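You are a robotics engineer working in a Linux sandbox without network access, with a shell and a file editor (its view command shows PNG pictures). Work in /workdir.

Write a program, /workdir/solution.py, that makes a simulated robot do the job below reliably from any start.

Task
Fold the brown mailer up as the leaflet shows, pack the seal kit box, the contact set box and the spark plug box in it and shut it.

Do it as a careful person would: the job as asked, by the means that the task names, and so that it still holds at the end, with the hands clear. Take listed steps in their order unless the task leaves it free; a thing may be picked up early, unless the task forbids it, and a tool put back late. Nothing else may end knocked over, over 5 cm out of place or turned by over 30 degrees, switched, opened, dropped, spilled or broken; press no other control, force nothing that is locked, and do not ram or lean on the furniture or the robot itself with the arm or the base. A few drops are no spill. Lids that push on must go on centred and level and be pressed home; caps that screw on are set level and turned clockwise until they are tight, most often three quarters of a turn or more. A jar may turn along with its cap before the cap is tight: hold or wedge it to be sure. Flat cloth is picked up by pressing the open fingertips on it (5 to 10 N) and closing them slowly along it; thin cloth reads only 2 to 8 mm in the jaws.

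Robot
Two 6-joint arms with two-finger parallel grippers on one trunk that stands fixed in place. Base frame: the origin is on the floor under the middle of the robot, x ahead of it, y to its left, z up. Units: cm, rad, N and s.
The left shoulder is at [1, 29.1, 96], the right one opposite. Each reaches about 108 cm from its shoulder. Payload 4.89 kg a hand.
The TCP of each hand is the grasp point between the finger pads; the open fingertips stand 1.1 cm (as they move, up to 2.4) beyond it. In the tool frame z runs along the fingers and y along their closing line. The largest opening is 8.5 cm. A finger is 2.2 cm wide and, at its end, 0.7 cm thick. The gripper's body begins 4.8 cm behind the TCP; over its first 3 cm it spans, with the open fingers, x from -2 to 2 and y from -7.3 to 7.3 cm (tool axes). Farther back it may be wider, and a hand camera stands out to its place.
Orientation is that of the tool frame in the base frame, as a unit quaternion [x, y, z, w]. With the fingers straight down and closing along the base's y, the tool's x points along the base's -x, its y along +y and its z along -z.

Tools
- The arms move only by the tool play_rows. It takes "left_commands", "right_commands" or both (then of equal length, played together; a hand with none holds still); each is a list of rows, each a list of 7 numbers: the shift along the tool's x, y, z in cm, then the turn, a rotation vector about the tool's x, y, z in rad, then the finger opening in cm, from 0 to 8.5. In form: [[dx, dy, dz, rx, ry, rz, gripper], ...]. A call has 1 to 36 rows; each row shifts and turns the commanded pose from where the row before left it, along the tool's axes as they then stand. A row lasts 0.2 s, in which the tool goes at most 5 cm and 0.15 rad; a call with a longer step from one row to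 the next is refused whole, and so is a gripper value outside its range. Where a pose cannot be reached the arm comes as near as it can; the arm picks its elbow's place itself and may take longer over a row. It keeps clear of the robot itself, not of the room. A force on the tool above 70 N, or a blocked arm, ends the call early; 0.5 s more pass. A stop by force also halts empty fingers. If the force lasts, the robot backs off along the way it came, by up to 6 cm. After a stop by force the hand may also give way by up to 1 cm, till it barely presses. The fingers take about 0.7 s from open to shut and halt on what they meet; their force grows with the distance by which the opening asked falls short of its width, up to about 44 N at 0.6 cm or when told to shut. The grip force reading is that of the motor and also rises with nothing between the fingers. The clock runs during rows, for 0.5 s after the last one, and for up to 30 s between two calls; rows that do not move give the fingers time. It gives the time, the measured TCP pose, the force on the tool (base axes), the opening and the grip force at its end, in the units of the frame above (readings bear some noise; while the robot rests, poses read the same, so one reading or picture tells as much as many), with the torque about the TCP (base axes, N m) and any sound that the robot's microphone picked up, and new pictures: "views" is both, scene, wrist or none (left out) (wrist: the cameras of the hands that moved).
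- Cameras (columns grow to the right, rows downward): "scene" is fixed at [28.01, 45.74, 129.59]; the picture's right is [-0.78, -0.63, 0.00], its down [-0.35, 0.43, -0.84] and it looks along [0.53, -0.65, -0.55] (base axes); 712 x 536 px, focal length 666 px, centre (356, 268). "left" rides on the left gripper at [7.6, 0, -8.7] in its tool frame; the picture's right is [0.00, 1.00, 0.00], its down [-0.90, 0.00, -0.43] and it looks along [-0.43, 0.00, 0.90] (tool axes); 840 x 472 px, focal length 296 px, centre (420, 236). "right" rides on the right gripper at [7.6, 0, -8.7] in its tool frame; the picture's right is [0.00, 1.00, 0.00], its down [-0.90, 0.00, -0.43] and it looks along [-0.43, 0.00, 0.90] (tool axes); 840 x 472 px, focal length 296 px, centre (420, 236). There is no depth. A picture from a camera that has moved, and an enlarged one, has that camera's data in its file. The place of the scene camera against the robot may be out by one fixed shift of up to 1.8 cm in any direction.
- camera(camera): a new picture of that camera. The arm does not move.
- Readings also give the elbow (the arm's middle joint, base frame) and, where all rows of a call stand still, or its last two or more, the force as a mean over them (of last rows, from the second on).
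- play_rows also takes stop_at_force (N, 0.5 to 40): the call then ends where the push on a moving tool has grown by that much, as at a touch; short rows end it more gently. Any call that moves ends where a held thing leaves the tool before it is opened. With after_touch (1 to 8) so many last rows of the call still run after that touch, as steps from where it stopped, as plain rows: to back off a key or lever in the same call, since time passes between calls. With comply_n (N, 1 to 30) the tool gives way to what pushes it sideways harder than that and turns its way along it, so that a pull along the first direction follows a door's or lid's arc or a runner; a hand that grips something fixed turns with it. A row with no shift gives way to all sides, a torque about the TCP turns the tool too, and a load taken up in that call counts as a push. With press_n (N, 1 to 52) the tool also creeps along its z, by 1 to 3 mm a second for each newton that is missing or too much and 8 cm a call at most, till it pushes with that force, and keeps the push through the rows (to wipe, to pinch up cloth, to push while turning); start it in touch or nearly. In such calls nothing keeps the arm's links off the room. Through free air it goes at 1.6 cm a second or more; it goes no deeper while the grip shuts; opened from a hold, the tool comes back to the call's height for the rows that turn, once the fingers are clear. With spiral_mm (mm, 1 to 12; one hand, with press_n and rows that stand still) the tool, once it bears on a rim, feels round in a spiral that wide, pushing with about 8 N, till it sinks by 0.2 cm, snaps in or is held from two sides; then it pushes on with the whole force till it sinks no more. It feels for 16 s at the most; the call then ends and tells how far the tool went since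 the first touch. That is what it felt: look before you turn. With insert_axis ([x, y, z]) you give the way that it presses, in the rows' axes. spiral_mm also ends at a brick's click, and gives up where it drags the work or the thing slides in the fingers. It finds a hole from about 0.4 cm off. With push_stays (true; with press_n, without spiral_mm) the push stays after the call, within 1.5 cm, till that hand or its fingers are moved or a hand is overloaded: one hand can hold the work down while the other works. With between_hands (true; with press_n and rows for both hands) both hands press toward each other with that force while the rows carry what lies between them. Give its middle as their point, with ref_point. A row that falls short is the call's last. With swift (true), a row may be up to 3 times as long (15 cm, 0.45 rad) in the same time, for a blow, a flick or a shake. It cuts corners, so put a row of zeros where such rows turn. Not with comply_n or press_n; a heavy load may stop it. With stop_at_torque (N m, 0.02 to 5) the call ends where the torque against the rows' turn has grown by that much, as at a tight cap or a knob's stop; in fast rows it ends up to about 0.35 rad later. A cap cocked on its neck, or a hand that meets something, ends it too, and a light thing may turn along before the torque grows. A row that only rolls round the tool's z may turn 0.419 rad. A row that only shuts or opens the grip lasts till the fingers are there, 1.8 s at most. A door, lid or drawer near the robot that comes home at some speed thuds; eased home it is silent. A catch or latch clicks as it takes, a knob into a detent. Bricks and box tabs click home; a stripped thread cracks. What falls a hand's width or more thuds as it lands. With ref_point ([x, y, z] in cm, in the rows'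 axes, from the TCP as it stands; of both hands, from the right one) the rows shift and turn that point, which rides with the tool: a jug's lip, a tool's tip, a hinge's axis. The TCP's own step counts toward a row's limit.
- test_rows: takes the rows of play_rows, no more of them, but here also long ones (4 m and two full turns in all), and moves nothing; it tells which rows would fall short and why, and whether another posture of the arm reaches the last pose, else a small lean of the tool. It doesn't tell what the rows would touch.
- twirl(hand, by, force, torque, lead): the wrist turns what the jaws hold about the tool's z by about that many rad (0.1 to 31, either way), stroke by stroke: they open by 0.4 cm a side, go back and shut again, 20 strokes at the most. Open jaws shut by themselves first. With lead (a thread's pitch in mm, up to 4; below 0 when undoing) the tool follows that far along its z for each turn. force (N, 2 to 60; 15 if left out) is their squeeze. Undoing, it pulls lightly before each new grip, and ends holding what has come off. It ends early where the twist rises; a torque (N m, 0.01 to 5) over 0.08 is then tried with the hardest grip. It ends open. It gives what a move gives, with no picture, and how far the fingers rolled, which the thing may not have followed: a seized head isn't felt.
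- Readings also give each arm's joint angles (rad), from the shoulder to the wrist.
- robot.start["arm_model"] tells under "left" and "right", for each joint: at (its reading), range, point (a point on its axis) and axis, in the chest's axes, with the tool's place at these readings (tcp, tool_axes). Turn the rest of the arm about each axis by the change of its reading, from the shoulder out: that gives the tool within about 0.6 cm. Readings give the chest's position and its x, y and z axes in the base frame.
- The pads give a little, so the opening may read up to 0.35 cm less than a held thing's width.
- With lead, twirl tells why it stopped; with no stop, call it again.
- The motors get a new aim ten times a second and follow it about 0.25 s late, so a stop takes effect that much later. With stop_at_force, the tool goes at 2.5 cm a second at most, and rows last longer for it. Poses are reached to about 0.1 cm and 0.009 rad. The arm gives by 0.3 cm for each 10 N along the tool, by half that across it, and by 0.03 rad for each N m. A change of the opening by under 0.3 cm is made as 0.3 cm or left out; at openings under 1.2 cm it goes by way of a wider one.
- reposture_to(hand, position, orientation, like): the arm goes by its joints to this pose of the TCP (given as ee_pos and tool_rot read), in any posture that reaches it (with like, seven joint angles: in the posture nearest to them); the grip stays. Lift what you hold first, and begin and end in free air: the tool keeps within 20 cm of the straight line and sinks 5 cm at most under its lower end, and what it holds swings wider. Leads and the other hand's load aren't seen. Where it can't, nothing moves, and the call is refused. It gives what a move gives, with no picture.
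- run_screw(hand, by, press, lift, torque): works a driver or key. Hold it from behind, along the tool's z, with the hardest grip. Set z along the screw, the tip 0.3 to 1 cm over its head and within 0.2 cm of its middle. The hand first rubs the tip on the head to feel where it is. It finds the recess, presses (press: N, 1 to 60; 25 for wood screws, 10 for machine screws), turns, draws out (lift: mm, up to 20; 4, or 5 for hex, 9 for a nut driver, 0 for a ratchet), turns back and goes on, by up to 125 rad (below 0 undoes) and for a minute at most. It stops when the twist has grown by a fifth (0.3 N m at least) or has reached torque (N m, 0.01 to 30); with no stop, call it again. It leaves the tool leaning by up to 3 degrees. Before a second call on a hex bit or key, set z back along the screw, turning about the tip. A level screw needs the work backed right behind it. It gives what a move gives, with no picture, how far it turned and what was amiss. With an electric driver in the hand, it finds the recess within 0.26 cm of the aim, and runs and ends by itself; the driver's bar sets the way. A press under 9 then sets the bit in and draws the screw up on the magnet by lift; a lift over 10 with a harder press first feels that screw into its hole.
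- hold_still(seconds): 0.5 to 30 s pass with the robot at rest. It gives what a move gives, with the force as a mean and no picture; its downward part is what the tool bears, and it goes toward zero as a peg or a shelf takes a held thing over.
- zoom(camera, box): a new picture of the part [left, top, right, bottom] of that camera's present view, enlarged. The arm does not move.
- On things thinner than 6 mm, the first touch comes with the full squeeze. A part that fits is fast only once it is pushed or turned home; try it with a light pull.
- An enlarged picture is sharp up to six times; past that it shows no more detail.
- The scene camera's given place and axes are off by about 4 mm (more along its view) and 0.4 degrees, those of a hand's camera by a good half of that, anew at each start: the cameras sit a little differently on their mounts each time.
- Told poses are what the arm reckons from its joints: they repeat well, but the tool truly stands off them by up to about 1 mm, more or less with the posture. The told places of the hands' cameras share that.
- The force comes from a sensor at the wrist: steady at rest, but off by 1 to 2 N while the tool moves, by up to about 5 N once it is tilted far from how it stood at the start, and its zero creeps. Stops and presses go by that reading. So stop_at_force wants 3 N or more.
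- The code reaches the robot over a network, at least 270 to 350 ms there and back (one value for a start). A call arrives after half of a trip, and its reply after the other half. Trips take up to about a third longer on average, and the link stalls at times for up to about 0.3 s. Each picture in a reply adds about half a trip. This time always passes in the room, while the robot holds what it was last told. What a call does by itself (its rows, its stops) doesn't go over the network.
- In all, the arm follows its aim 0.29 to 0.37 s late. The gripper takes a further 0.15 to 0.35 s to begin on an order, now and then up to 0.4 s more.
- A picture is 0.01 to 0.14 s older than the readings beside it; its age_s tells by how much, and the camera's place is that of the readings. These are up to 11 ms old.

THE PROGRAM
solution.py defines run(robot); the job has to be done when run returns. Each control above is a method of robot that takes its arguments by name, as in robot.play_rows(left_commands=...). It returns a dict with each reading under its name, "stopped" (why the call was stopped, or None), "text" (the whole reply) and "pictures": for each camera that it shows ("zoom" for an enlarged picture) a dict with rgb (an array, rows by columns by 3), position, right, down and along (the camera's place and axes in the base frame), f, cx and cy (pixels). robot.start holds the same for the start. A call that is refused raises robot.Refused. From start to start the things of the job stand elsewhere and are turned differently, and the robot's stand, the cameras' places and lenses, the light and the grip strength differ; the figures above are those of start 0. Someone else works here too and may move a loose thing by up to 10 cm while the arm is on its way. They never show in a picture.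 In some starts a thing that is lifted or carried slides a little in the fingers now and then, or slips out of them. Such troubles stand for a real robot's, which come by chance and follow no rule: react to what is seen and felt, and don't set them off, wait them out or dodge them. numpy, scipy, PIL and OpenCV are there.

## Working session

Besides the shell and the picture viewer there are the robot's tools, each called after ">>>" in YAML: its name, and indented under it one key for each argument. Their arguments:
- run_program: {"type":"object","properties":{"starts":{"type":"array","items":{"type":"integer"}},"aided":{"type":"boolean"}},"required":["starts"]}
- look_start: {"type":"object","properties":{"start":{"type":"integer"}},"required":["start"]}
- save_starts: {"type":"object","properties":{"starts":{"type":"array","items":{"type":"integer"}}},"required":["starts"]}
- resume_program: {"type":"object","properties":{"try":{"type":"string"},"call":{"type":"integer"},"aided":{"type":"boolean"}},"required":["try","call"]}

Start 0 reads:
t: 0.0
left_ee_pos: [55.35, 8.29, 107.79]
left_tool_rot: [0.0, 1.0, -0.001, 0.0]
left_wrist_force: [0.0, 0.0, 0.0]
left_moment: [0.0, 0.0, 0.0]
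left_gripper_width: 8.51
left_gripper_force: 0.0
left_joint angles: [0.374, 0.223, 0.0, 1.487, 1.71, 1.569, 0.372]
left_elbow: [14.5, 37.9, 137.41]
right_ee_pos: [54.68, -32.8, 106.1]
right_tool_rot: [0.0, 1.0, 0.0, 0.0]
right_wrist_force: [0.0, 0.0, 0.0]
right_moment: [0.0, 0.0, 0.0]
right_gripper_width: 8.51
right_gripper_force: 0.1
right_joint angles: [-0.087, -0.014, 0.0, 1.796, 1.782, 1.571, -0.087]
right_elbow: [5.39, -41.19, 138.5]
chest position: [-0.01, -0.01, 96.0]
chest axes: [[1.0, 0.0, 0.0], [0.0, 1.0, 0.0], [0.0, 0.0, 1.0]]
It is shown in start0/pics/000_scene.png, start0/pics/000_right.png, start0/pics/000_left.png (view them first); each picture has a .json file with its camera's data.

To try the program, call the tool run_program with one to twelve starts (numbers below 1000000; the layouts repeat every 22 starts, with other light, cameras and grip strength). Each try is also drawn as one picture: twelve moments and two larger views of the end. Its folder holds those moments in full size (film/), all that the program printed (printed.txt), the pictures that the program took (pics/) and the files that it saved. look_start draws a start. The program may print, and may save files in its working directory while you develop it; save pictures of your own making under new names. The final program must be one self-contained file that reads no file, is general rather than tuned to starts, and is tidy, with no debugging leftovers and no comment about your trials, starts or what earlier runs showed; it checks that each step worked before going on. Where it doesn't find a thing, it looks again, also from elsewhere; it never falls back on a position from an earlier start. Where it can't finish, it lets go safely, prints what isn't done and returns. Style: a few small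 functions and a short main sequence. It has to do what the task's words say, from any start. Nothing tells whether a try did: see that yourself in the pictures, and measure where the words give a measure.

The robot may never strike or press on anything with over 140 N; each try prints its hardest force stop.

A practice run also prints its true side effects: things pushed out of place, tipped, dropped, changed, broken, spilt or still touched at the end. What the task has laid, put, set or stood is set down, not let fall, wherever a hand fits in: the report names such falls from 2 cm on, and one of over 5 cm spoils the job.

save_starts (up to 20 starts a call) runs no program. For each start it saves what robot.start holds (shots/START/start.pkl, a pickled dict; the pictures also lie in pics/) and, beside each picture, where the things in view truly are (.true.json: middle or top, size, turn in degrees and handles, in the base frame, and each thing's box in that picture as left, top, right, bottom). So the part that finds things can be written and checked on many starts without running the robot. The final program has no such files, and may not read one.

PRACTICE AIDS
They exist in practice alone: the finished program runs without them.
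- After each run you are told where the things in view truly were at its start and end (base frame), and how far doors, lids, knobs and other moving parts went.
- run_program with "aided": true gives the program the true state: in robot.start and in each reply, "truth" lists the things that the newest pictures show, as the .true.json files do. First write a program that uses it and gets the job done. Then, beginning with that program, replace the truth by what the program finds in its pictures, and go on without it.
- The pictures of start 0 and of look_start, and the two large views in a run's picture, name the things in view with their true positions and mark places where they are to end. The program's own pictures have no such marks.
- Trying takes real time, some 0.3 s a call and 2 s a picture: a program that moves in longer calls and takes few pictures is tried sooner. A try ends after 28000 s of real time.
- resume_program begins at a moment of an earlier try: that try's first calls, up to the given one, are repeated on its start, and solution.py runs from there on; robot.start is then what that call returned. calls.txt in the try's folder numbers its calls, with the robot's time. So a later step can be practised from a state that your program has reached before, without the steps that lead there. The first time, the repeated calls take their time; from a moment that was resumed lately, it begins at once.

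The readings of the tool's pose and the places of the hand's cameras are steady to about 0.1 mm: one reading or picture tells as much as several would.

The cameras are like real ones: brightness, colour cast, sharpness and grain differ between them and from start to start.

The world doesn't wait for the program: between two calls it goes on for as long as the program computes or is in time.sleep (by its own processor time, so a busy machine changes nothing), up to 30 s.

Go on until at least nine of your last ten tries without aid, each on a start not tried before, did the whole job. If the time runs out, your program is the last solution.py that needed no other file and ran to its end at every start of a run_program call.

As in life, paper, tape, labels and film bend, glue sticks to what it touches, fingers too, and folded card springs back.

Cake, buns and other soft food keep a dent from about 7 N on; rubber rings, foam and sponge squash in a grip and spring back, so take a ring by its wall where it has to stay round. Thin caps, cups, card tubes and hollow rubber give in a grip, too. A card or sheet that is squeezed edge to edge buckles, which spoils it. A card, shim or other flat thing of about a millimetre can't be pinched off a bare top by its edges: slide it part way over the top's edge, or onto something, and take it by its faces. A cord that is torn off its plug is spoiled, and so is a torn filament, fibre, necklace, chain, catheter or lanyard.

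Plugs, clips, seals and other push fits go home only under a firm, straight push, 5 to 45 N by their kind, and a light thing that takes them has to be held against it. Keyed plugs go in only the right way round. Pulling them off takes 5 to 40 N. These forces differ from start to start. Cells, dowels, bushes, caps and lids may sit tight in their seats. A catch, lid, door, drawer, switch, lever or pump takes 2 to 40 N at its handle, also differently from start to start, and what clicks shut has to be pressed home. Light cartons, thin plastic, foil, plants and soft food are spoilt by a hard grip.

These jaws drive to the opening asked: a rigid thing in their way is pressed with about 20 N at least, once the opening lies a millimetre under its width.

```bash
cd /workdir; ls -laR . | head -50; cat start0/pics/*.json; nproc; free -g; python3 -c "import cv2, scipy, numpy; print(cv2.__version__, scipy.__version__, numpy.__version__)"; python3 --version; pip list 2>/dev/null
```

```text
.:
total 16
drwxr-xr-x  4 agent agent 4096 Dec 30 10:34 .
drwxr-xr-x 22 root  root  4096 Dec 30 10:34 ..
drwxr-xr-x  2 agent agent 4096 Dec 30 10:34 pics
drwxr-xr-x  3 agent agent 4096 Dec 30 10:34 start0

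./pics:
total 8
drwxr-xr-x 2 agent agent 4096 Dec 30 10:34 .
drwxr-xr-x 4 agent agent 4096 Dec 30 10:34 ..

./start0:
total 12
drwxr-xr-x 3 agent agent 4096 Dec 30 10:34 .
drwxr-xr-x 4 agent agent 4096 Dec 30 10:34 ..
drwxr-xr-x 2 agent agent 4096 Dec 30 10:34 pics

./start0/pics:
total 1548
drwxr-xr-x 2 agent agent   4096 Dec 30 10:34 .
drwxr-xr-x 3 agent agent   4096 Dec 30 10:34 ..
-rw-r--r-- 1 agent agent    193 Jan  1  1970 000_left.json
-rw-r--r-- 1 agent agent 478243 Jan  1  1970 000_left.png
-rw-r--r-- 1 agent agent    193 Jan  1  1970 000_right.json
-rw-r--r-- 1 agent agent 476284 Jan  1  1970 000_right.png
-rw-r--r-- 1 agent agent    193 Jan  1  1970 000_scene.json
-rw-r--r-- 1 agent agent 605877 Jan  1  1970 000_scene.png
{"position": [47.72, 8.33, 116.43], "right": [0.0007, 1.0, -0.0007], "down": [0.9027, -0.0004, 0.4303], "along": [0.4303, -0.0009, -0.9027], "f": 295.8, "cx": 420.0, "cy": 236.0, "age_s": 0.07}{"position": [47.1, -32.73, 114.78], "right": [0.0002, 1.0, 0.0008], "down": [0.9027, -0.0005, 0.4305], "along": [0.4305, 0.0006, -0.9027], "f": 295.8, "cx": 420.0, "cy": 236.0, "age_s": 0.081}{"position": [28.01, 45.74, 129.59], "right": [-0.777, -0.6295, 0.0], "down": [-0.346, 0.427, -0.8355], "along": [0.526, -0.6491, -0.5495], "f": 666.3, "cx": 356.0, "cy": 268.0, "age_s": 0.093}2
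               total        used        free      shared  buff/cache   available
Mem:               3           0           3           0           0           3
Swap:              0           0           0
4.12.0 1.16.1 2.3.5
Python 3.13.15
```

View /workdir/start0/pics/000_scene.png

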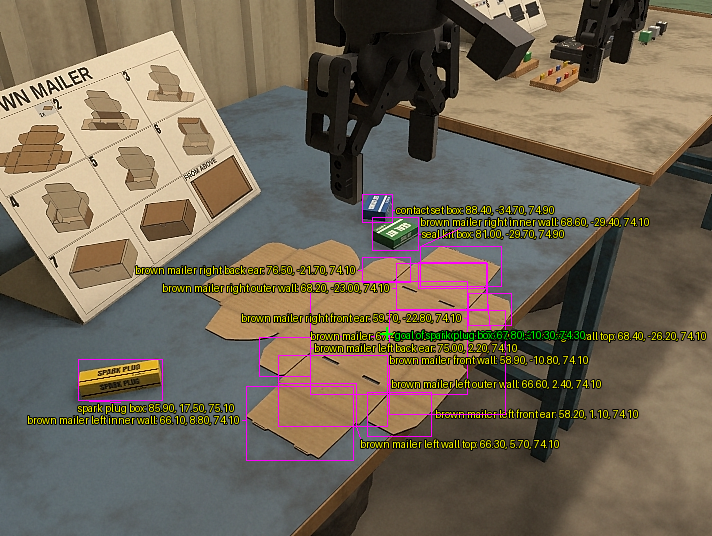

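View /workdir/start0/pics/000_right.png

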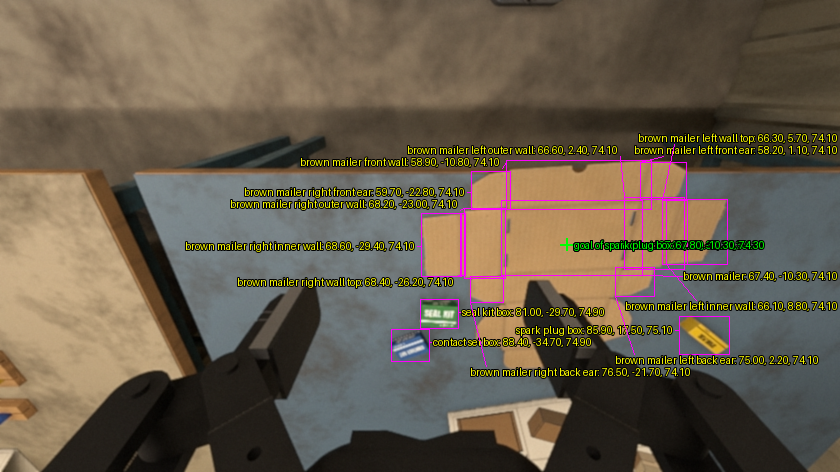

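View /workdir/start0/pics/000_left.png

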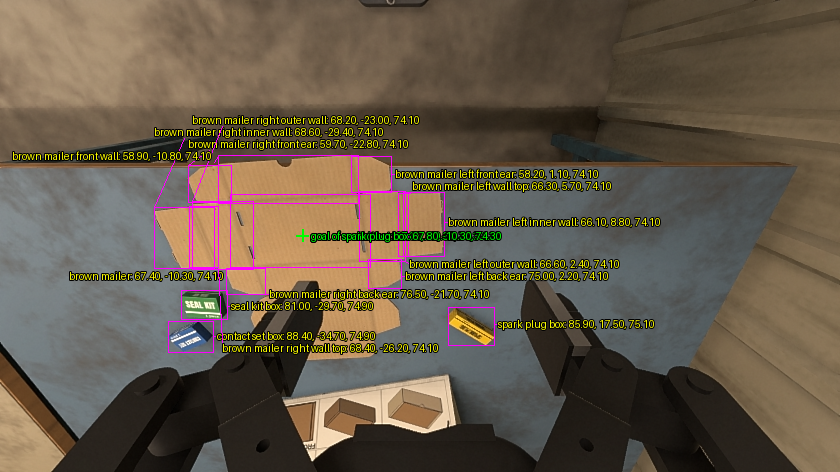

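>>> save_starts:
  starts: [0,1,2,3,4,5,6,7,8,9,10,11,12,13,14,15,16,17,18,19]

```text
shots/0: start.pkl, pics/000_scene.true.json, pics/000_right.true.json, pics/000_left.true.json
shots/1: start.pkl, pics/000_scene.true.json, pics/000_right.true.json, pics/000_left.true.json
shots/2: start.pkl, pics/000_scene.true.json, pics/000_right.true.json, pics/000_left.true.json
shots/3: start.pkl, pics/000_scene.true.json, pics/000_right.true.json, pics/000_left.true.json
shots/4: start.pkl, pics/000_scene.true.json, pics/000_right.true.json, pics/000_left.true.json
shots/5: start.pkl, pics/000_scene.true.json, pics/000_right.true.json, pics/000_left.true.json
shots/6: start.pkl, pics/000_scene.true.json, pics/000_right.true.json, pics/000_left.true.json
shots/7: start.pkl, pics/000_scene.true.json, pics/000_right.true.json, pics/000_left.true.json
shots/8: start.pkl, pics/000_scene.true.json, pics/000_right.true.json, pics/000_left.true.json
shots/9: start.pkl, pics/000_scene.true.json, pics/000_right.true.json, pics/000_left.true.json
shots/10: start.pkl, pics/000_scene.true.json, pics/000_right.true.json, pics/000_left.true.json
shots/11: start.pkl, pics/000_scene.true.json, pics/000_right.true.json, pics/000_left.true.json
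shots/12: start.pkl, pics/000_scene.true.json, pics/000_right.true.json, pics/000_left.true.json
shots/13: start.pkl, pics/000_scene.true.json, pics/000_right.true.json, pics/000_left.true.json
shots/14: start.pkl, pics/000_scene.true.json, pics/000_right.true.json, pics/000_left.true.json
shots/15: start.pkl, pics/000_scene.true.json, pics/000_right.true.json, pics/000_left.true.json
shots/16: start.pkl, pics/000_scene.true.json, pics/000_right.true.json, pics/000_left.true.json
shots/17: start.pkl, pics/000_scene.true.json, pics/000_right.true.json, pics/000_left.true.json
shots/18: start.pkl, pics/000_scene.true.json, pics/000_right.true.json, pics/000_left.true.json
shots/19: start.pkl, pics/000_scene.true.json, pics/000_right.true.json, pics/000_left.true.json
```

>>> save_starts:
  starts: [20,21,22,23,24,25,44,45]

```text
shots/20: start.pkl, pics/000_scene.true.json, pics/000_right.true.json, pics/000_left.true.json
shots/21: start.pkl, pics/000_scene.true.json, pics/000_right.true.json, pics/000_left.true.json
shots/22: start.pkl, pics/000_scene.true.json, pics/000_right.true.json, pics/000_left.true.json
shots/23: start.pkl, pics/000_scene.true.json, pics/000_right.true.json, pics/000_left.true.json
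shots/24: start.pkl, pics/000_scene.true.json, pics/000_right.true.json, pics/000_left.true.json
shots/25: start.pkl, pics/000_scene.true.json, pics/000_right.true.json, pics/000_left.true.json
shots/44: start.pkl, pics/000_scene.true.json, pics/000_right.true.json, pics/000_left.true.json
shots/45: start.pkl, pics/000_scene.true.json, pics/000_right.true.json, pics/000_left.true.json
```

```bash
cd /workdir; ls shots/0 shots/0/pics; python3 -c "
import pickle, json
s=pickle.load(open('shots/0/start.pkl','rb'))
for k,v in s.items():
    if k=='pictures':
        for c,p in v.items(): print(c,{a:(b if a!='rgb' else b.shape) for a,b in p.items()})
    else: print(k, v)
"; python3 -c "
import json
for c in ['scene','left']:
  for t in json.load(open('/workdir/shots/0/pics/000_%s.true.json'%c)): print(t)
  print()
"
```

```text
shots/0:
pics
start.pkl

shots/0/pics:
000_left.json
000_left.png
000_left.true.json
000_right.json
000_right.png
000_right.true.json
000_scene.json
000_scene.png
000_scene.true.json
stopped None
text t: 0.0
left_ee_pos: [55.35, 8.29, 107.79]
left_tool_rot: [0.0, 1.0, -0.001, 0.0]
left_wrist_force: [0.0, 0.0, 0.0]
left_moment: [0.0, 0.0, 0.0]
left_gripper_width: 8.51
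left_gripper_force: 0.0
left_joint angles: [0.374, 0.223, 0.0, 1.487, 1.71, 1.569, 0.372]
left_elbow: [14.5, 37.9, 137.41]
right_ee_pos: [54.68, -32.8, 106.1]
right_tool_rot: [0.0, 1.0, 0.0, 0.0]
right_wrist_force: [0.0, 0.0, 0.0]
right_moment: [0.0, 0.0, 0.0]
right_gripper_width: 8.51
right_gripper_force: 0.1
right_joint angles: [-0.087, -0.014, 0.0, 1.796, 1.782, 1.571, -0.087]
right_elbow: [5.39, -41.19, 138.5]
chest position: [-0.01, -0.01, 96.0]
chest axes: [[1.0, 0.0, 0.0], [0.0, 1.0, 0.0], [0.0, 0.0, 1.0]]
t 0.0
left_ee_pos [55.35, 8.29, 107.79]
left_tool_rot [0.0, 1.0, -0.001, 0.0]
left_wrist_force [0.0, 0.0, 0.0]
left_moment [0.0, 0.0, 0.0]
left_gripper_width 8.51
left_gripper_force 0.0
left_joint angles [0.374, 0.223, 0.0, 1.487, 1.71, 1.569, 0.372]
left_elbow [14.5, 37.9, 137.41]
right_ee_pos [54.68, -32.8, 106.1]
right_tool_rot [0.0, 1.0, 0.0, 0.0]
right_wrist_force [0.0, 0.0, 0.0]
right_moment [0.0, 0.0, 0.0]
right_gripper_width 8.51
right_gripper_force 0.1
right_joint angles [-0.087, -0.014, 0.0, 1.796, 1.782, 1.571, -0.087]
right_elbow [5.39, -41.19, 138.5]
chest position [-0.01, -0.01, 96.0]
chest axes [[1.0, 0.0, 0.0], [0.0, 1.0, 0.0], [0.0, 0.0, 1.0]]
scene {'position': array([ 28.01,  45.74, 129.59]), 'right': array([-0.777 , -0.6295,  0.    ]), 'down': array([-0.346 ,  0.427 , -0.8355]), 'along': array([ 0.526 , -0.6491, -0.5495]), 'f': 666.3, 'cx': 356.0, 'cy': 268.0, 'age_s': 0.093, 'rgb': (536, 712, 3)}
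right {'position': array([ 47.1 , -32.73, 114.78]), 'right': array([2.e-04, 1.e+00, 8.e-04]), 'down': array([ 9.027e-01, -5.000e-04,  4.305e-01]), 'along': array([ 4.305e-01,  6.000e-04, -9.027e-01]), 'f': 295.8, 'cx': 420.0, 'cy': 236.0, 'age_s': 0.081, 'rgb': (472, 840, 3)}
left {'position': array([ 47.72,   8.33, 116.43]), 'right': array([ 7.e-04,  1.e+00, -7.e-04]), 'down': array([ 9.027e-01, -4.000e-04,  4.303e-01]), 'along': array([ 4.303e-01, -9.000e-04, -9.027e-01]), 'f': 295.8, 'cx': 420.0, 'cy': 236.0, 'age_s': 0.07, 'rgb': (472, 840, 3)}
arm_model {'left': {'at': [0.3728, 0.22375, 0.0, 1.48685, 1.71095, 1.56957, 0.37228], 'range': [[-2.96706, 2.96706], [-1.65806, 1.95477], [0.0, 0.0], [0.03491, 2.86234], [-1.15192, 4.76475], [-2.96706, 2.96706], [-3.05433, 3.05433]], 'point': [[6.0, 42.0, 0.0], [0.97, 29.15, 0.0], [0.97, 29.15, 0.0], [14.53, 37.91, 41.44], [50.68, 23.78, 35.98], [46.06, 11.95, 35.98], [55.37, 8.29, 25.98]], 'axis': [[0.0, 0.0, -1.0], [0.3642, 0.9313, 0.0], [0.0, 0.0, 0.0], [0.3642, 0.9313, 0.0], [-0.3642, -0.9313, 0.0], [0.9313, -0.3642, 0.0004], [0.0, 0.0012, 1.0]], 'slides': [False, False, False, False, False, False, False], 'tcp': [55.37, 8.28, 11.78], 'tool_axes': [[-1.0, 0.0004, 0.0], [0.0004, 1.0, -0.0012], [0.0, -0.0012, -1.0]]}, 'right': {'at': [-0.08709, -0.01466, 0.0, 1.79612, 1.78146, 1.5708, -0.08727], 'range': [[-2.96706, 2.96706], [-1.65806, 1.95477], [0.0, 0.0], [0.03491, 2.86234], [-1.15192, 4.76475], [-2.96706, 2.96706], [-3.05433, 3.05433]], 'point': [[6.0, -42.0, 0.0], [7.2, -28.25, 0.0], [7.2, -28.25, 0.0], [5.44, -41.25, 42.5], [43.63, -44.58, 34.29], [44.73, -31.93, 34.29], [54.7, -32.8, 24.29]], 'axis': [[0.0, 0.0, 1.0], [0.087, 0.9962, 0.0], [0.0, 0.0, 0.0], [0.087, 0.9962, 0.0], [-0.087, -0.9962, 0.0], [-0.9962, 0.087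, 0.0002], [-0.0002, 0.0001, -1.0]], 'slides': [False, False, False, False, False, False, False], 'tcp': [54.69, -32.8, 10.09], 'tool_axes': [[-1.0, -0.0001, 0.0002], [-0.0001, 1.0, 0.0001], [-0.0002, 0.0001, -1.0]]}}
time_s
things

time_s
things
```

```bash
cd /workdir; python3 -c "
import json
for c in ['scene','left']:
  for t in json.load(open('/workdir/shots/0/pics/000_%s.true.json'%c))['things']: print(t)
  print()
"
python3 -c "
from PIL import Image
import os
ids=list(range(22))
for part,sub in enumerate([ids[:6],ids[6:12],ids[12:18],ids[18:]+[22,44]]):
    W=Image.new('RGB',(712*3,536*2))
    for k,i in enumerate(sub):
        W.paste(Image.open(f'shots/{i}/pics/000_scene.png'),((k%3)*712,(k//3)*536))
    W.save(f'/tmp/m{part}.png')
"
```

```text
{'name': 'brown mailer', 'centre': [67.4, -10.3, 74.1], 'size': [19.6, 11.3, 0.3], 'yaw': -86.0, 'tilt': 0, 'foot_top_z': [74.0, 74.3], 'box': [310, 281, 467, 394]}
{'name': 'seal kit box', 'centre': [81.0, -29.7, 74.9], 'size': [6.0, 4.5, 1.8], 'yaw': 86.0, 'tilt': 0, 'foot_top_z': [74.0, 75.8], 'box': [372, 217, 418, 250]}
{'name': 'brown mailer inside', 'top': [67.8, -10.3, 74.3], 'size': [15.2, 8.6], 'yaw': -86.0}
{'name': 'contact set box', 'centre': [88.4, -34.7, 74.9], 'size': [5.8, 4.0, 1.8], 'yaw': -65.0, 'tilt': 0, 'foot_top_z': [74.0, 75.8], 'box': [362, 194, 392, 222]}
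{'name': 'spark plug box', 'centre': [85.9, 17.5, 75.1], 'size': [8.8, 2.4, 2.2], 'yaw': -126.0, 'tilt': 0, 'foot_top_z': [74.0, 76.2], 'box': [78, 359, 162, 400]}
{'name': 'brown mailer right front ear', 'centre': [59.7, -22.8, 74.1], 'handles': [[60.2, -24.7, 74.1]], 'moves': 'turns', 'axis': [-1.0, -0.06, 0.0], 'pivot': [59.4, -20.3, 74.1], 'now': -0.0, 'shut_open': [90.0, 0.0], 'box': [468, 293, 511, 325]}
{'name': 'brown mailer left front ear', 'centre': [58.2, 1.1, 74.1], 'handles': [[58.5, 3.1, 74.1]], 'moves': 'turns', 'axis': [1.0, 0.06, 0.0], 'pivot': [58.2, -1.4, 74.1], 'now': -0.0, 'shut_open': [90.0, 0.0], 'box': [367, 392, 431, 436]}
{'name': 'brown mailer right inner wall', 'centre': [68.6, -29.4, 74.1], 'handles': [[68.7, -31.5, 74.1]], 'moves': 'turns', 'axis': [-1.0, -0.06, 0.0], 'pivot': [68.4, -26.6, 74.1], 'now': 0.0, 'shut_open': [90.0, 0.0], 'box': [420, 246, 501, 286]}
{'name': 'brown mailer left inner wall', 'centre': [66.1, 8.8, 74.1], 'handles': [[66.0, 10.9, 74.1]], 'moves': 'turns', 'axis': [1.0, 0.06, 0.0], 'pivot': [66.3, 6.0, 74.1], 'now': 0.0, 'shut_open': [90.0, 0.0], 'box': [246, 386, 353, 460]}
{'name': 'brown mailer right wall top', 'centre': [68.4, -26.2, 74.1], 'moves': 'turns', 'axis': [-1.0, -0.06, 0.0], 'pivot': [68.4, -25.9, 74.1], 'now': 0.0, 'shut_open': [90.0, 0.0], 'box': [418, 262, 486, 288]}
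{'name': 'brown mailer left wall top', 'centre': [66.3, 5.7, 74.1], 'moves': 'turns', 'axis': [1.0, 0.06, 0.0], 'pivot': [66.4, 5.3, 74.1], 'now': 0.0, 'shut_open': [90.0, 0.0], 'box': [278, 383, 356, 426]}
{'name': 'brown mailer left outer wall', 'centre': [66.6, 2.4, 74.1], 'moves': 'turns', 'axis': [1.0, 0.06, 0.0], 'pivot': [66.7, -0.5, 74.1], 'now': -0.0, 'shut_open': [90.0, 0.0], 'box': [278, 355, 387, 426]}
{'name': 'brown mailer right outer wall', 'centre': [68.2, -23.0, 74.1], 'moves': 'turns', 'axis': [-1.0, -0.06, 0.0], 'pivot': [68.0, -20.1, 74.1], 'now': -0.0, 'shut_open': [90.0, 0.0], 'box': [396, 263, 487, 309]}
{'name': 'brown mailer front wall', 'centre': [58.9, -10.8, 74.1], 'moves': 'turns', 'axis': [-0.06, 1.0, 0.0], 'pivot': [61.7, -10.6, 74.1], 'now': 0.0, 'shut_open': [90.0, 0.0], 'box': [389, 310, 505, 414]}
{'name': 'brown mailer left back ear', 'centre': [75.0, 2.2, 74.1], 'handles': [[74.5, 4.1, 74.1]], 'moves': 'turns', 'axis': [1.0, 0.06, 0.0], 'pivot': [75.4, -0.3, 74.1], 'now': 0.0, 'shut_open': [90.0, 0.0], 'box': [259, 337, 310, 376]}
{'name': 'brown mailer right back ear', 'centre': [76.5, -21.7, 74.1], 'handles': [[76.3, -23.7, 74.1]], 'moves': 'turns', 'axis': [-1.0, -0.06, 0.0], 'pivot': [76.6, -19.2, 74.1], 'now': 0.0, 'shut_open': [90.0, 0.0], 'box': [362, 257, 410, 282]}

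{'name': 'brown mailer', 'centre': [67.4, -10.3, 74.1], 'size': [19.6, 11.3, 0.3], 'yaw': -86.0, 'tilt': 0, 'foot_top_z': [74.0, 74.3], 'box': [230, 194, 370, 267]}
{'name': 'seal kit box', 'centre': [81.0, -29.7, 74.9], 'size': [6.0, 4.5, 1.8], 'yaw': 86.0, 'tilt': 0, 'foot_top_z': [74.0, 75.8], 'box': [181, 290, 227, 319]}
{'name': 'brown mailer inside', 'top': [67.8, -10.3, 74.3], 'size': [15.2, 8.6], 'yaw': -86.0}
{'name': 'contact set box', 'centre': [88.4, -34.7, 74.9], 'size': [5.8, 4.0, 1.8], 'yaw': -65.0, 'tilt': 0, 'foot_top_z': [74.0, 75.8], 'box': [168, 321, 213, 352]}
{'name': 'spark plug box', 'centre': [85.9, 17.5, 75.1], 'size': [8.8, 2.4, 2.2], 'yaw': -126.0, 'tilt': 0, 'foot_top_z': [74.0, 76.2], 'box': [448, 307, 494, 345]}
{'name': 'brown mailer right front ear', 'centre': [59.7, -22.8, 74.1], 'handles': [[60.2, -24.7, 74.1]], 'moves': 'turns', 'axis': [-1.0, -0.06, 0.0], 'pivot': [59.4, -20.3, 74.1], 'now': -0.0, 'shut_open': [90.0, 0.0], 'box': [188, 165, 231, 202]}
{'name': 'brown mailer left front ear', 'centre': [58.2, 1.1, 74.1], 'handles': [[58.5, 3.1, 74.1]], 'moves': 'turns', 'axis': [1.0, 0.06, 0.0], 'pivot': [58.2, -1.4, 74.1], 'now': -0.0, 'shut_open': [90.0, 0.0], 'box': [351, 156, 391, 192]}
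{'name': 'brown mailer right inner wall', 'centre': [68.6, -29.4, 74.1], 'handles': [[68.7, -31.5, 74.1]], 'moves': 'turns', 'axis': [-1.0, -0.06, 0.0], 'pivot': [68.4, -26.6, 74.1], 'now': 0.0, 'shut_open': [90.0, 0.0], 'box': [154, 207, 214, 268]}
{'name': 'brown mailer left inner wall', 'centre': [66.1, 8.8, 74.1], 'handles': [[66.0, 10.9, 74.1]], 'moves': 'turns', 'axis': [1.0, 0.06, 0.0], 'pivot': [66.3, 6.0, 74.1], 'now': 0.0, 'shut_open': [90.0, 0.0], 'box': [403, 192, 444, 256]}
{'name': 'brown mailer right wall top', 'centre': [68.4, -26.2, 74.1], 'moves': 'turns', 'axis': [-1.0, -0.06, 0.0], 'pivot': [68.4, -25.9, 74.1], 'now': 0.0, 'shut_open': [90.0, 0.0], 'box': [189, 206, 218, 267]}
{'name': 'brown mailer left wall top', 'centre': [66.3, 5.7, 74.1], 'moves': 'turns', 'axis': [1.0, 0.06, 0.0], 'pivot': [66.4, 5.3, 74.1], 'now': 0.0, 'shut_open': [90.0, 0.0], 'box': [398, 193, 408, 256]}
{'name': 'brown mailer left outer wall', 'centre': [66.6, 2.4, 74.1], 'moves': 'turns', 'axis': [1.0, 0.06, 0.0], 'pivot': [66.7, -0.5, 74.1], 'now': -0.0, 'shut_open': [90.0, 0.0], 'box': [359, 191, 405, 261]}
{'name': 'brown mailer right outer wall', 'centre': [68.2, -23.0, 74.1], 'moves': 'turns', 'axis': [-1.0, -0.06, 0.0], 'pivot': [68.0, -20.1, 74.1], 'now': -0.0, 'shut_open': [90.0, 0.0], 'box': [192, 201, 253, 269]}
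{'name': 'brown mailer front wall', 'centre': [58.9, -10.8, 74.1], 'moves': 'turns', 'axis': [-0.06, 1.0, 0.0], 'pivot': [61.7, -10.6, 74.1], 'now': 0.0, 'shut_open': [90.0, 0.0], 'box': [218, 155, 358, 203]}
{'name': 'brown mailer left back ear', 'centre': [75.0, 2.2, 74.1], 'handles': [[74.5, 4.1, 74.1]], 'moves': 'turns', 'axis': [1.0, 0.06, 0.0], 'pivot': [75.4, -0.3, 74.1], 'now': 0.0, 'shut_open': [90.0, 0.0], 'box': [368, 259, 401, 288]}
{'name': 'brown mailer right back ear', 'centre': [76.5, -21.7, 74.1], 'handles': [[76.3, -23.7, 74.1]], 'moves': 'turns', 'axis': [-1.0, -0.06, 0.0], 'pivot': [76.6, -19.2, 74.1], 'now': 0.0, 'shut_open': [90.0, 0.0], 'box': [226, 268, 265, 294]}
```

View /tmp/m0.png

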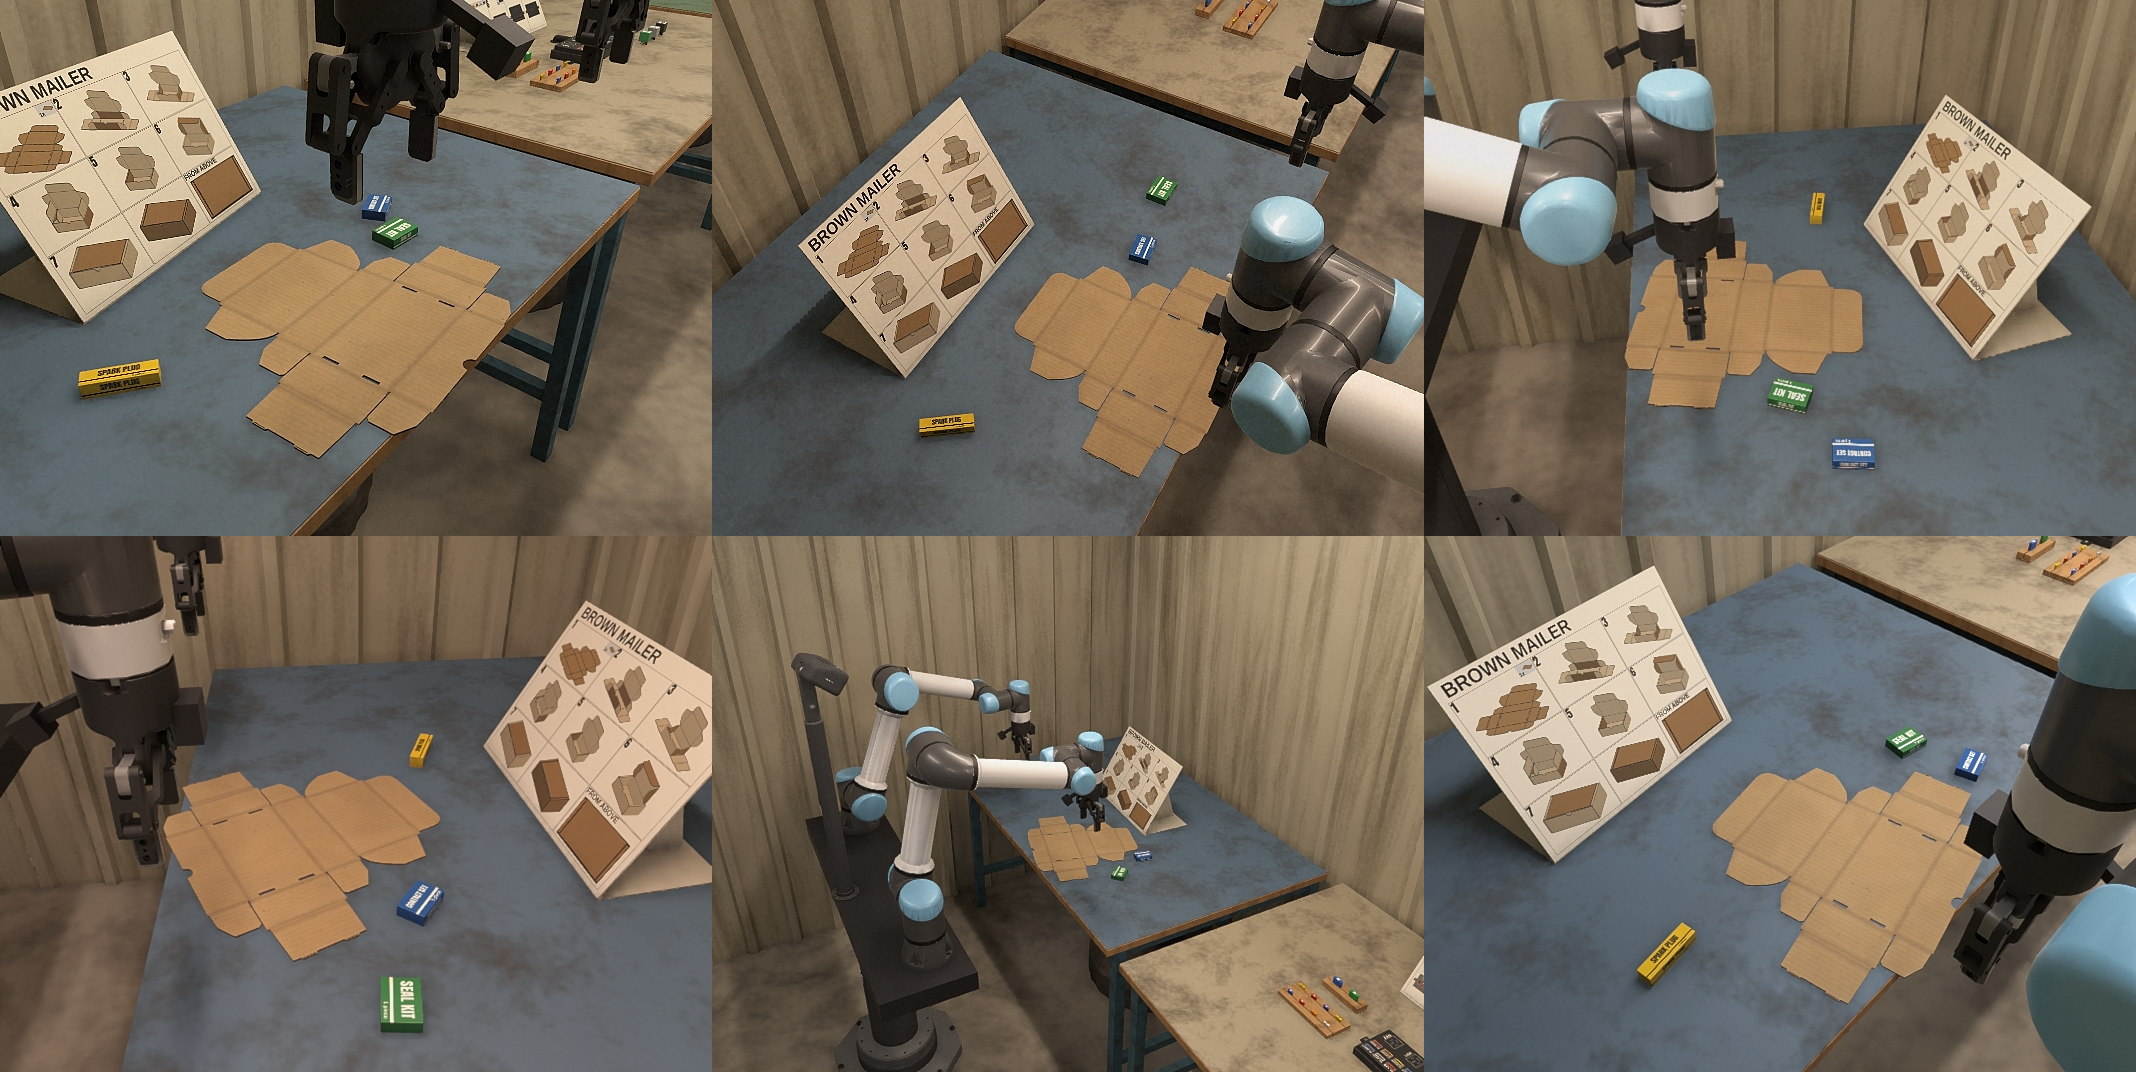

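```bash
cd /workdir; cat > /tmp/tab.py <<'E'
import json,pickle,os
for i in sorted(int(x) for x in os.listdir('shots')):
    T={}
    for c in ['scene','left','right']:
        for t in json.load(open(f'shots/{i}/pics/000_{c}.true.json'))['things']: T[t['name']]=t
    s=pickle.load(open(f'shots/{i}/start.pkl','rb'))
    m=T['brown mailer']
    print(i,m['centre'],m['size'],m['yaw'],'|',*[(T[n]['centre'][:2],T[n]['size'],T[n]['yaw']) if n in T else None for n in ['seal kit box','contact set box','spark plug box']])
    print('     ',s['left_ee_pos'],s['right_ee_pos'],s['chest position'],s['chest axes'][0],s['pictures']['scene']['position'],s['pictures']['left']['f'], [n for n in T if 'mailer' not in n and 'box' not in n])
E
python3 /tmp/tab.py
```

```text
0 [67.4, -10.3, 74.1] [19.6, 11.3, 0.3] -86.0 | ([81.0, -29.7], [6.0, 4.5, 1.8], 86.0) ([88.4, -34.7], [5.8, 4.0, 1.8], -65.0) ([85.9, 17.5], [8.8, 2.4, 2.2], -126.0)
      [55.35, 8.29, 107.79] [54.68, -32.8, 106.1] [-0.01, -0.01, 96.0] [1.0, 0.0, 0.0] [ 28.01  45.74 129.59] 295.8 []
1 [66.4, 4.2, 74.1] [19.6, 11.3, 0.3] -89.0 | ([85.7, -33.1], [6.0, 4.5, 1.8], 91.0) ([81.7, -16.3], [5.8, 4.0, 1.8], -81.0) ([91.9, 34.4], [8.8, 2.4, 2.2], -142.0)
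      [52.97, 18.33, 101.44] [59.27, -25.11, 105.72] [-0.0, 0.0, 96.0] [1.0, -0.0002, 0.0] [ 46.46  74.22 184.8 ] 295.8 []
2 [60.0, 0.1, 74.1] [19.6, 11.3, 0.3] -102.0 | ([72.0, -22.1], [6.0, 4.5, 1.8], 155.0) ([79.0, -34.3], [5.8, 4.0, 1.8], 170.0) ([85.4, 29.6], [8.8, 2.4, 2.2], -104.0)
      [56.7, 20.96, 102.75] [58.72, -28.04, 98.75] [0.01, -0.0, 96.01] [1.0, -0.0002, 0.0] [  60.14 -100.12  158.48] 295.8 []
3 [60.2, 12.8, 74.1] [19.6, 11.3, 0.3] -66.0 | ([76.4, -17.2], [6.0, 4.5, 1.8], -97.0) ([81.4, -1.6], [5.8, 4.0, 1.8], 52.0) ([88.7, 37.6], [8.8, 2.4, 2.2], 67.0)
      [51.68, 37.39, 100.85] [54.2, -14.25, 99.27] [0.02, -0.0, 96.01] [1.0, -0.0002, 0.0] [ 67.76 -61.81 133.19] 295.8 []
4 [70.9, 0.5, 74.1] [19.6, 11.3, 0.3] -105.0 | ([80.5, -25.7], [6.0, 4.5, 1.8], -139.0) ([93.7, -20.0], [5.8, 4.0, 1.8], 169.0) ([96.8, 41.8], [8.8, 2.4, 2.2], 92.0)
      [70.51, 34.11, 98.23] [64.79, -32.06, 103.73] [-0.01, -0.01, 96.01] [1.0, -0.0002, 0.0] [ -32.18 -209.03  223.53] 295.8 []
5 [73.5, 4.7, 74.1] [19.6, 11.3, 0.3] -77.0 | ([88.6, -19.9], [6.0, 4.5, 1.8], -99.0) ([77.0, -23.2], [5.8, 4.0, 1.8], -74.0) ([85.1, 37.1], [8.8, 2.4, 2.2], -81.0)
      [50.83, 23.61, 104.86] [60.36, -23.83, 98.34] [0.0, -0.01, 96.0] [1.0, -0.0002, 0.0] [ 45.84  56.33 149.72] 295.8 []
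6 [74.7, 1.3, 74.1] [19.6, 11.3, 0.3] -55.0 | ([96.1, -19.3], [6.0, 4.5, 1.8], -147.0) ([67.7, -22.6], [5.8, 4.0, 1.8], 134.0) ([86.7, 38.3], [8.8, 2.4, 2.2], -31.0)
      [64.55, 29.43, 101.05] [52.89, -18.45, 108.0] [0.01, 0.01, 96.0] [1.0, 0.0, 0.0] [ 60.63 -62.45 136.23] 295.8 []
7 [69.5, 6.0, 74.1] [19.6, 11.3, 0.3] -64.0 | ([78.3, -25.5], [6.0, 4.5, 1.8], -42.0) ([89.5, -12.3], [5.8, 4.0, 1.8], -82.0) ([90.5, 26.8], [8.8, 2.4, 2.2], 132.0)
      [59.85, 21.67, 98.39] [52.65, -19.23, 101.09] [-0.01, 0.0, 96.0] [1.0, -0.0002, 0.0] [ 63.72  58.51 153.12] 295.8 []
8 [65.1, 5.0, 74.1] [19.6, 11.3, 0.3] -99.0 | ([76.4, -31.3], [6.0, 4.5, 1.8], -173.0) ([100.3, -20.1], [5.8, 4.0, 1.8], -178.0) ([76.5, 36.6], [8.8, 2.4, 2.2], -56.0)
      [69.36, 33.65, 101.24] [59.86, -30.02, 99.19] [-0.01, -0.01, 96.02] [1.0, -0.0002, 0.0] [ 18.7  -83.84 214.29] 295.8 []
9 [75.5, 4.8, 74.1] [19.6, 11.3, 0.3] -85.0 | ([96.0, -23.9], [6.0, 4.5, 1.8], 172.0) ([85.1, -23.4], [5.8, 4.0, 1.8], 92.0) ([91.4, 25.4], [8.8, 2.4, 2.2], -6.0)
      [61.23, 27.99, 107.07] [67.8, -30.12, 102.02] [-0.02, 0.01, 96.01] [1.0, -0.0002, 0.0] [ 10.9  -80.09 209.47] 295.8 []
10 [75.7, -7.6, 74.1] [19.6, 11.3, 0.3] -69.0 | ([67.7, -30.0], [6.0, 4.5, 1.8], -95.0) ([94.2, -25.1], [5.8, 4.0, 1.8], -40.0) ([97.9, 22.2], [8.8, 2.4, 2.2], 155.0)
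      [56.16, 20.73, 106.84] [65.53, -38.94, 98.73] [0.01, -0.01, 95.99] [1.0, 0.0, 0.0] [ 78.38  57.93 147.77] 295.8 []
11 [77.8, -3.0, 74.1] [19.6, 11.3, 0.3] -89.0 | ([72.8, -33.5], [6.0, 4.5, 1.8], 2.0) ([73.0, -46.8], [5.8, 4.0, 1.8], -42.0) ([80.5, 23.1], [8.8, 2.4, 2.2], 132.0)
      [52.58, 19.43, 107.84] [57.72, -28.82, 106.6] [0.0, 0.0, 95.98] [1.0, -0.0002, 0.0] [ 58.02  34.72 162.18] 295.8 []
12 [74.2, -10.7, 74.1] [19.6, 11.3, 0.3] -80.0 | ([86.4, -39.6], [6.0, 4.5, 1.8], 149.0) ([75.9, -40.8], [5.8, 4.0, 1.8], -27.0) ([90.7, 19.3], [8.8, 2.4, 2.2], -165.0)
      [54.87, 11.4, 105.91] [59.81, -32.24, 98.17] [0.01, 0.0, 96.01] [1.0, -0.0002, 0.0] [  81.29 -103.97  165.76] 295.8 []
13 [64.5, 8.5, 74.1] [19.6, 11.3, 0.3] -64.0 | ([88.2, -22.9], [6.0, 4.5, 1.8], 41.0) ([99.7, -4.9], [5.8, 4.0, 1.8], 113.0) ([87.2, 40.7], [8.8, 2.4, 2.2], 62.0)
      [59.22, 28.04, 102.44] [59.17, -20.63, 102.13] [0.01, -0.01, 96.0] [1.0, -0.0002, 0.0] [ 36.37  68.48 143.48] 295.8 []
14 [78.4, 17.2, 74.1] [19.6, 11.3, 0.3] -82.0 | ([92.6, -4.1], [6.0, 4.5, 1.8], 26.0) ([92.5, -22.9], [5.8, 4.0, 1.8], -151.0) ([87.9, 35.5], [8.8, 2.4, 2.2], 152.0)
      [65.66, 44.39, 99.8] [62.72, -16.7, 104.64] [0.02, 0.0, 95.99] [1.0, -0.0002, 0.0] [ 74.33  78.47 144.  ] 295.8 []
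15 [57.5, -0.3, 74.1] [19.6, 11.3, 0.3] -85.0 | ([70.7, -26.9], [6.0, 4.5, 1.8], -168.0) ([84.6, -20.4], [5.8, 4.0, 1.8], -82.0) ([74.5, 34.0], [8.8, 2.4, 2.2], 170.0)
      [69.98, 21.6, 98.98] [55.67, -29.29, 101.92] [0.03, 0.01, 96.0] [1.0, 0.0, 0.0] [ 70.65 -56.99 152.83] 295.8 []
16 [55.6, 2.8, 74.1] [19.6, 11.3, 0.3] -87.0 | ([83.4, -14.2], [6.0, 4.5, 1.8], -84.0) ([72.5, -30.7], [5.8, 4.0, 1.8], 163.0) ([76.1, 22.4], [8.8, 2.4, 2.2], -86.0)
      [53.91, 15.57, 103.73] [57.74, -21.57, 103.16] [-0.01, 0.0, 95.98] [1.0, -0.0002, 0.0] [  8.36 -90.82 147.35] 295.8 []
17 [61.1, 11.3, 74.1] [19.6, 11.3, 0.3] -119.0 | ([61.7, -11.6], [6.0, 4.5, 1.8], 96.0) ([69.9, -23.1], [5.8, 4.0, 1.8], -51.0) ([72.5, 36.8], [8.8, 2.4, 2.2], -58.0)
      [58.61, 24.2, 103.8] [52.82, -18.82, 102.05] [-0.0, 0.02, 95.98] [1.0, -0.0002, 0.0] [ 42.55  66.85 144.77] 295.8 []
18 [69.5, 13.8, 74.1] [19.6, 11.3, 0.3] -116.0 | ([92.6, -17.0], [6.0, 4.5, 1.8], 18.0) ([62.3, -17.6], [5.8, 4.0, 1.8], -172.0) ([99.7, 28.7], [8.8, 2.4, 2.2], 29.0)
      [61.54, 27.55, 99.93] [60.31, -24.74, 99.68] [-0.02, 0.0, 95.99] [1.0, -0.0002, 0.0] [ 77.52 -43.85 161.39] 295.8 []
19 [69.6, -10.5, 74.1] [19.6, 11.3, 0.3] -120.0 | ([63.8, -39.3], [6.0, 4.5, 1.8], 152.0) ([76.8, -45.5], [5.8, 4.0, 1.8], -124.0) ([76.7, 24.2], [8.8, 2.4, 2.2], 130.0)
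      [54.48, 13.22, 102.43] [68.0, -42.04, 104.0] [0.0, 0.01, 96.0] [1.0, 0.0, 0.0] [ 69.79  53.03 154.87] 295.8 []
20 [76.6, 0.0, 74.1] [19.6, 11.3, 0.3] 31.0 | ([68.6, -25.4], [6.0, 4.5, 1.8], -113.0) ([80.6, -21.9], [5.8, 4.0, 1.8], -91.0) ([76.5, 40.3], [8.8, 2.4, 2.2], 89.0)
      [65.3, 29.4, 99.37] [68.53, -28.0, 99.11] [0.0, -0.01, 96.0] [1.0, -0.0002, 0.0] [ 33.7  -23.57 162.7 ] 295.8 []
21 [66.4, 9.0, 74.1] [19.6, 11.3, 0.3] -118.0 | ([75.1, -22.5], [6.0, 4.5, 1.8], 73.0) ([94.6, -28.6], [5.8, 4.0, 1.8], -62.0) ([90.0, 29.6], [8.8, 2.4, 2.2], -96.0)
      [66.4, 26.82, 97.74] [64.4, -28.03, 106.72] [-0.01, -0.0, 96.0] [1.0, -0.0002, 0.0] [ 81.99  61.21 156.56] 295.8 []
22 [67.4, -10.3, 74.1] [19.6, 11.3, 0.3] -86.0 | ([81.0, -29.7], [6.0, 4.5, 1.8], 86.0) ([88.4, -34.7], [5.8, 4.0, 1.8], -65.0) ([85.9, 17.5], [8.8, 2.4, 2.2], -126.0)
      [65.1, 15.08, 104.4] [66.65, -43.62, 99.74] [0.01, -0.01, 96.0] [1.0, 0.0, 0.0] [ -4.17  44.58 212.95] 295.8 []
23 [66.4, 4.2, 74.1] [19.6, 11.3, 0.3] -89.0 | ([85.7, -33.1], [6.0, 4.5, 1.8], 91.0) ([81.7, -16.3], [5.8, 4.0, 1.8], -81.0) ([91.9, 34.4], [8.8, 2.4, 2.2], -142.0)
      [66.47, 34.19, 101.32] [53.45, -26.81, 105.57] [0.01, 0.01, 96.01] [1.0, -0.0002, 0.0] [ 60.83 -56.08 155.37] 295.8 []
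24 [60.0, 0.1, 74.1] [19.6, 11.3, 0.3] -102.0 | ([72.0, -22.1], [6.0, 4.5, 1.8], 155.0) ([79.0, -34.3], [5.8, 4.0, 1.8], 170.0) ([85.4, 29.6], [8.8, 2.4, 2.2], -104.0)
      [52.72, 19.07, 101.63] [67.87, -33.82, 101.77] [0.02, -0.01, 96.01] [1.0, -0.0002, 0.0] [ 44.3   64.68 138.83] 295.8 []
25 [60.2, 12.8, 74.1] [19.6, 11.3, 0.3] -66.0 | ([76.4, -17.2], [6.0, 4.5, 1.8], -97.0) ([81.4, -1.6], [5.8, 4.0, 1.8], 52.0) ([88.7, 37.6], [8.8, 2.4, 2.2], 67.0)
      [51.59, 37.44, 99.61] [66.22, -17.94, 103.97] [-0.0, -0.01, 95.99] [1.0, -0.0002, 0.0] [ 36.13 -74.22 221.36] 295.8 []
44 [67.4, -10.3, 74.1] [19.6, 11.3, 0.3] -86.0 | ([81.0, -29.7], [6.0, 4.5, 1.8], 86.0) ([88.4, -34.7], [5.8, 4.0, 1.8], -65.0) ([85.9, 17.5], [8.8, 2.4, 2.2], -126.0)
      [54.78, 11.94, 104.36] [65.09, -33.78, 97.33] [-0.01, -0.0, 96.0] [1.0, -0.0002, 0.0] [ 62.95  -6.67 171.61] 295.8 []
45 [66.4, 4.2, 74.1] [19.6, 11.3, 0.3] -89.0 | ([85.7, -33.1], [6.0, 4.5, 1.8], 91.0) ([81.7, -16.3], [5.8, 4.0, 1.8], -81.0) ([91.9, 34.4], [8.8, 2.4, 2.2], -142.0)
      [68.43, 35.15, 97.94] [60.33, -19.98, 98.49] [-0.01, -0.01, 96.01] [1.0, -0.0002, 0.0] [ 49.55 -16.54 173.  ] 295.8 []
```

```bash
cd /workdir; python3 -c "
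from PIL import Image
ids=[6,10,13,15,16,17,18,19,20,21,11,14]
W=Image.new('RGB',(630*3,354*4))
for k,i in enumerate(ids):
    W.paste(Image.open(f'shots/{i}/pics/000_left.png').resize((630,354)),((k%3)*630,(k//3)*354))
W.save('/tmp/m.png')
"; python3 -c "
import json
for t in json.load(open('/workdir/shots/20/pics/000_left.true.json'))['things']: print(t)
"
```

```text
{'name': 'brown mailer', 'centre': [76.6, 0.0, 74.1], 'size': [19.6, 11.3, 0.3], 'yaw': 31.0, 'tilt': 0, 'foot_top_z': [74.0, 74.3], 'box': [102, 172, 282, 325]}
{'name': 'seal kit box', 'centre': [68.6, -25.4, 74.9], 'size': [6.0, 4.5, 1.8], 'yaw': -113.0, 'tilt': 0, 'foot_top_z': [74.0, 75.8]}
{'name': 'brown mailer inside', 'top': [76.4, 0.4, 74.3], 'size': [15.2, 8.6], 'yaw': 31.0}
{'name': 'contact set box', 'centre': [80.6, -21.9, 74.9], 'size': [5.8, 4.0, 1.8], 'yaw': -91.0, 'tilt': 0, 'foot_top_z': [74.0, 75.8], 'box': [3, 271, 76, 303]}
{'name': 'spark plug box', 'centre': [76.5, 40.3, 75.1], 'size': [8.8, 2.4, 2.2], 'yaw': 89.0, 'tilt': 0, 'foot_top_z': [74.0, 76.2], 'box': [470, 247, 545, 273]}
{'name': 'brown mailer tuck flap', 'centre': [63.7, 21.4, 74.1], 'handles': [[62.8, 22.9, 74.1]], 'moves': 'turns', 'axis': [0.85, 0.52, 0.0], 'pivot': [65.0, 19.2, 74.1], 'now': -0.0, 'shut_open': [90.0, 0.0], 'box': [281, 81, 401, 226]}
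{'name': 'brown mailer left front ear', 'centre': [70.8, -13.4, 74.1], 'handles': [[68.9, -14.1, 74.1]], 'moves': 'turns', 'axis': [-0.52, 0.85, 0.0], 'pivot': [73.0, -12.3, 74.1], 'now': -0.0, 'shut_open': [90.0, 0.0], 'box': [44, 189, 103, 243]}
{'name': 'brown mailer right lid wing', 'centre': [77.0, 20.2, 74.1], 'handles': [[78.1, 22.2, 74.1]], 'moves': 'turns', 'axis': [0.52, -0.85, 0.0], 'pivot': [75.4, 18.9, 74.1], 'now': 0.0, 'shut_open': [90.0, 0.0], 'box': [310, 232, 382, 279]}
{'name': 'brown mailer lid', 'centre': [67.8, 14.5, 74.1], 'moves': 'turns', 'axis': [0.85, 0.52, 0.0], 'pivot': [70.7, 9.8, 74.1], 'now': -0.0, 'shut_open': [90.0, 0.0], 'box': [205, 96, 376, 268]}
{'name': 'brown mailer left inner wall', 'centre': [60.3, -9.9, 74.1], 'handles': [[58.5, -11.0, 74.1]], 'moves': 'turns', 'axis': [-0.52, 0.85, 0.0], 'pivot': [62.7, -8.4, 74.1], 'now': 0.0, 'shut_open': [90.0, 0.0], 'box': [3, 73, 111, 174]}
{'name': 'brown mailer left wall top', 'centre': [63.0, -8.3, 74.1], 'moves': 'turns', 'axis': [-0.52, 0.85, 0.0], 'pivot': [63.3, -8.1, 74.1], 'now': 0.0, 'shut_open': [90.0, 0.0], 'box': [52, 122, 115, 179]}
{'name': 'brown mailer left outer wall', 'centre': [65.7, -6.6, 74.1], 'moves': 'turns', 'axis': [-0.52, 0.85, 0.0], 'pivot': [68.2, -5.1, 74.1], 'now': -0.0, 'shut_open': [90.0, 0.0], 'box': [55, 125, 163, 220]}
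{'name': 'brown mailer left lid wing', 'centre': [58.5, 9.0, 74.1], 'handles': [[56.2, 9.0, 74.1]], 'moves': 'turns', 'axis': [-0.52, 0.85, 0.0], 'pivot': [60.5, 9.9, 74.1], 'now': 0.0, 'shut_open': [90.0, 0.0], 'box': [196, 65, 273, 153]}
{'name': 'brown mailer back wall', 'centre': [72.2, 7.4, 74.1], 'moves': 'turns', 'axis': [0.85, 0.52, 0.0], 'pivot': [73.7, 4.9, 74.1], 'now': -0.0, 'shut_open': [90.0, 0.0], 'box': [165, 147, 312, 291]}
{'name': 'brown mailer right back ear', 'centre': [82.5, 13.5, 74.1], 'handles': [[84.4, 14.1, 74.1]], 'moves': 'turns', 'axis': [0.52, -0.85, 0.0], 'pivot': [80.3, 12.3, 74.1], 'now': 0.0, 'shut_open': [90.0, 0.0], 'box': [282, 273, 327, 309]}
{'name': 'brown mailer front wall', 'centre': [81.1, -7.2, 74.1], 'moves': 'turns', 'axis': [-0.85, -0.52, 0.0], 'pivot': [79.6, -4.8, 74.1], 'now': 0.0, 'shut_open': [90.0, 0.0], 'box': [76, 222, 222, 339]}
```

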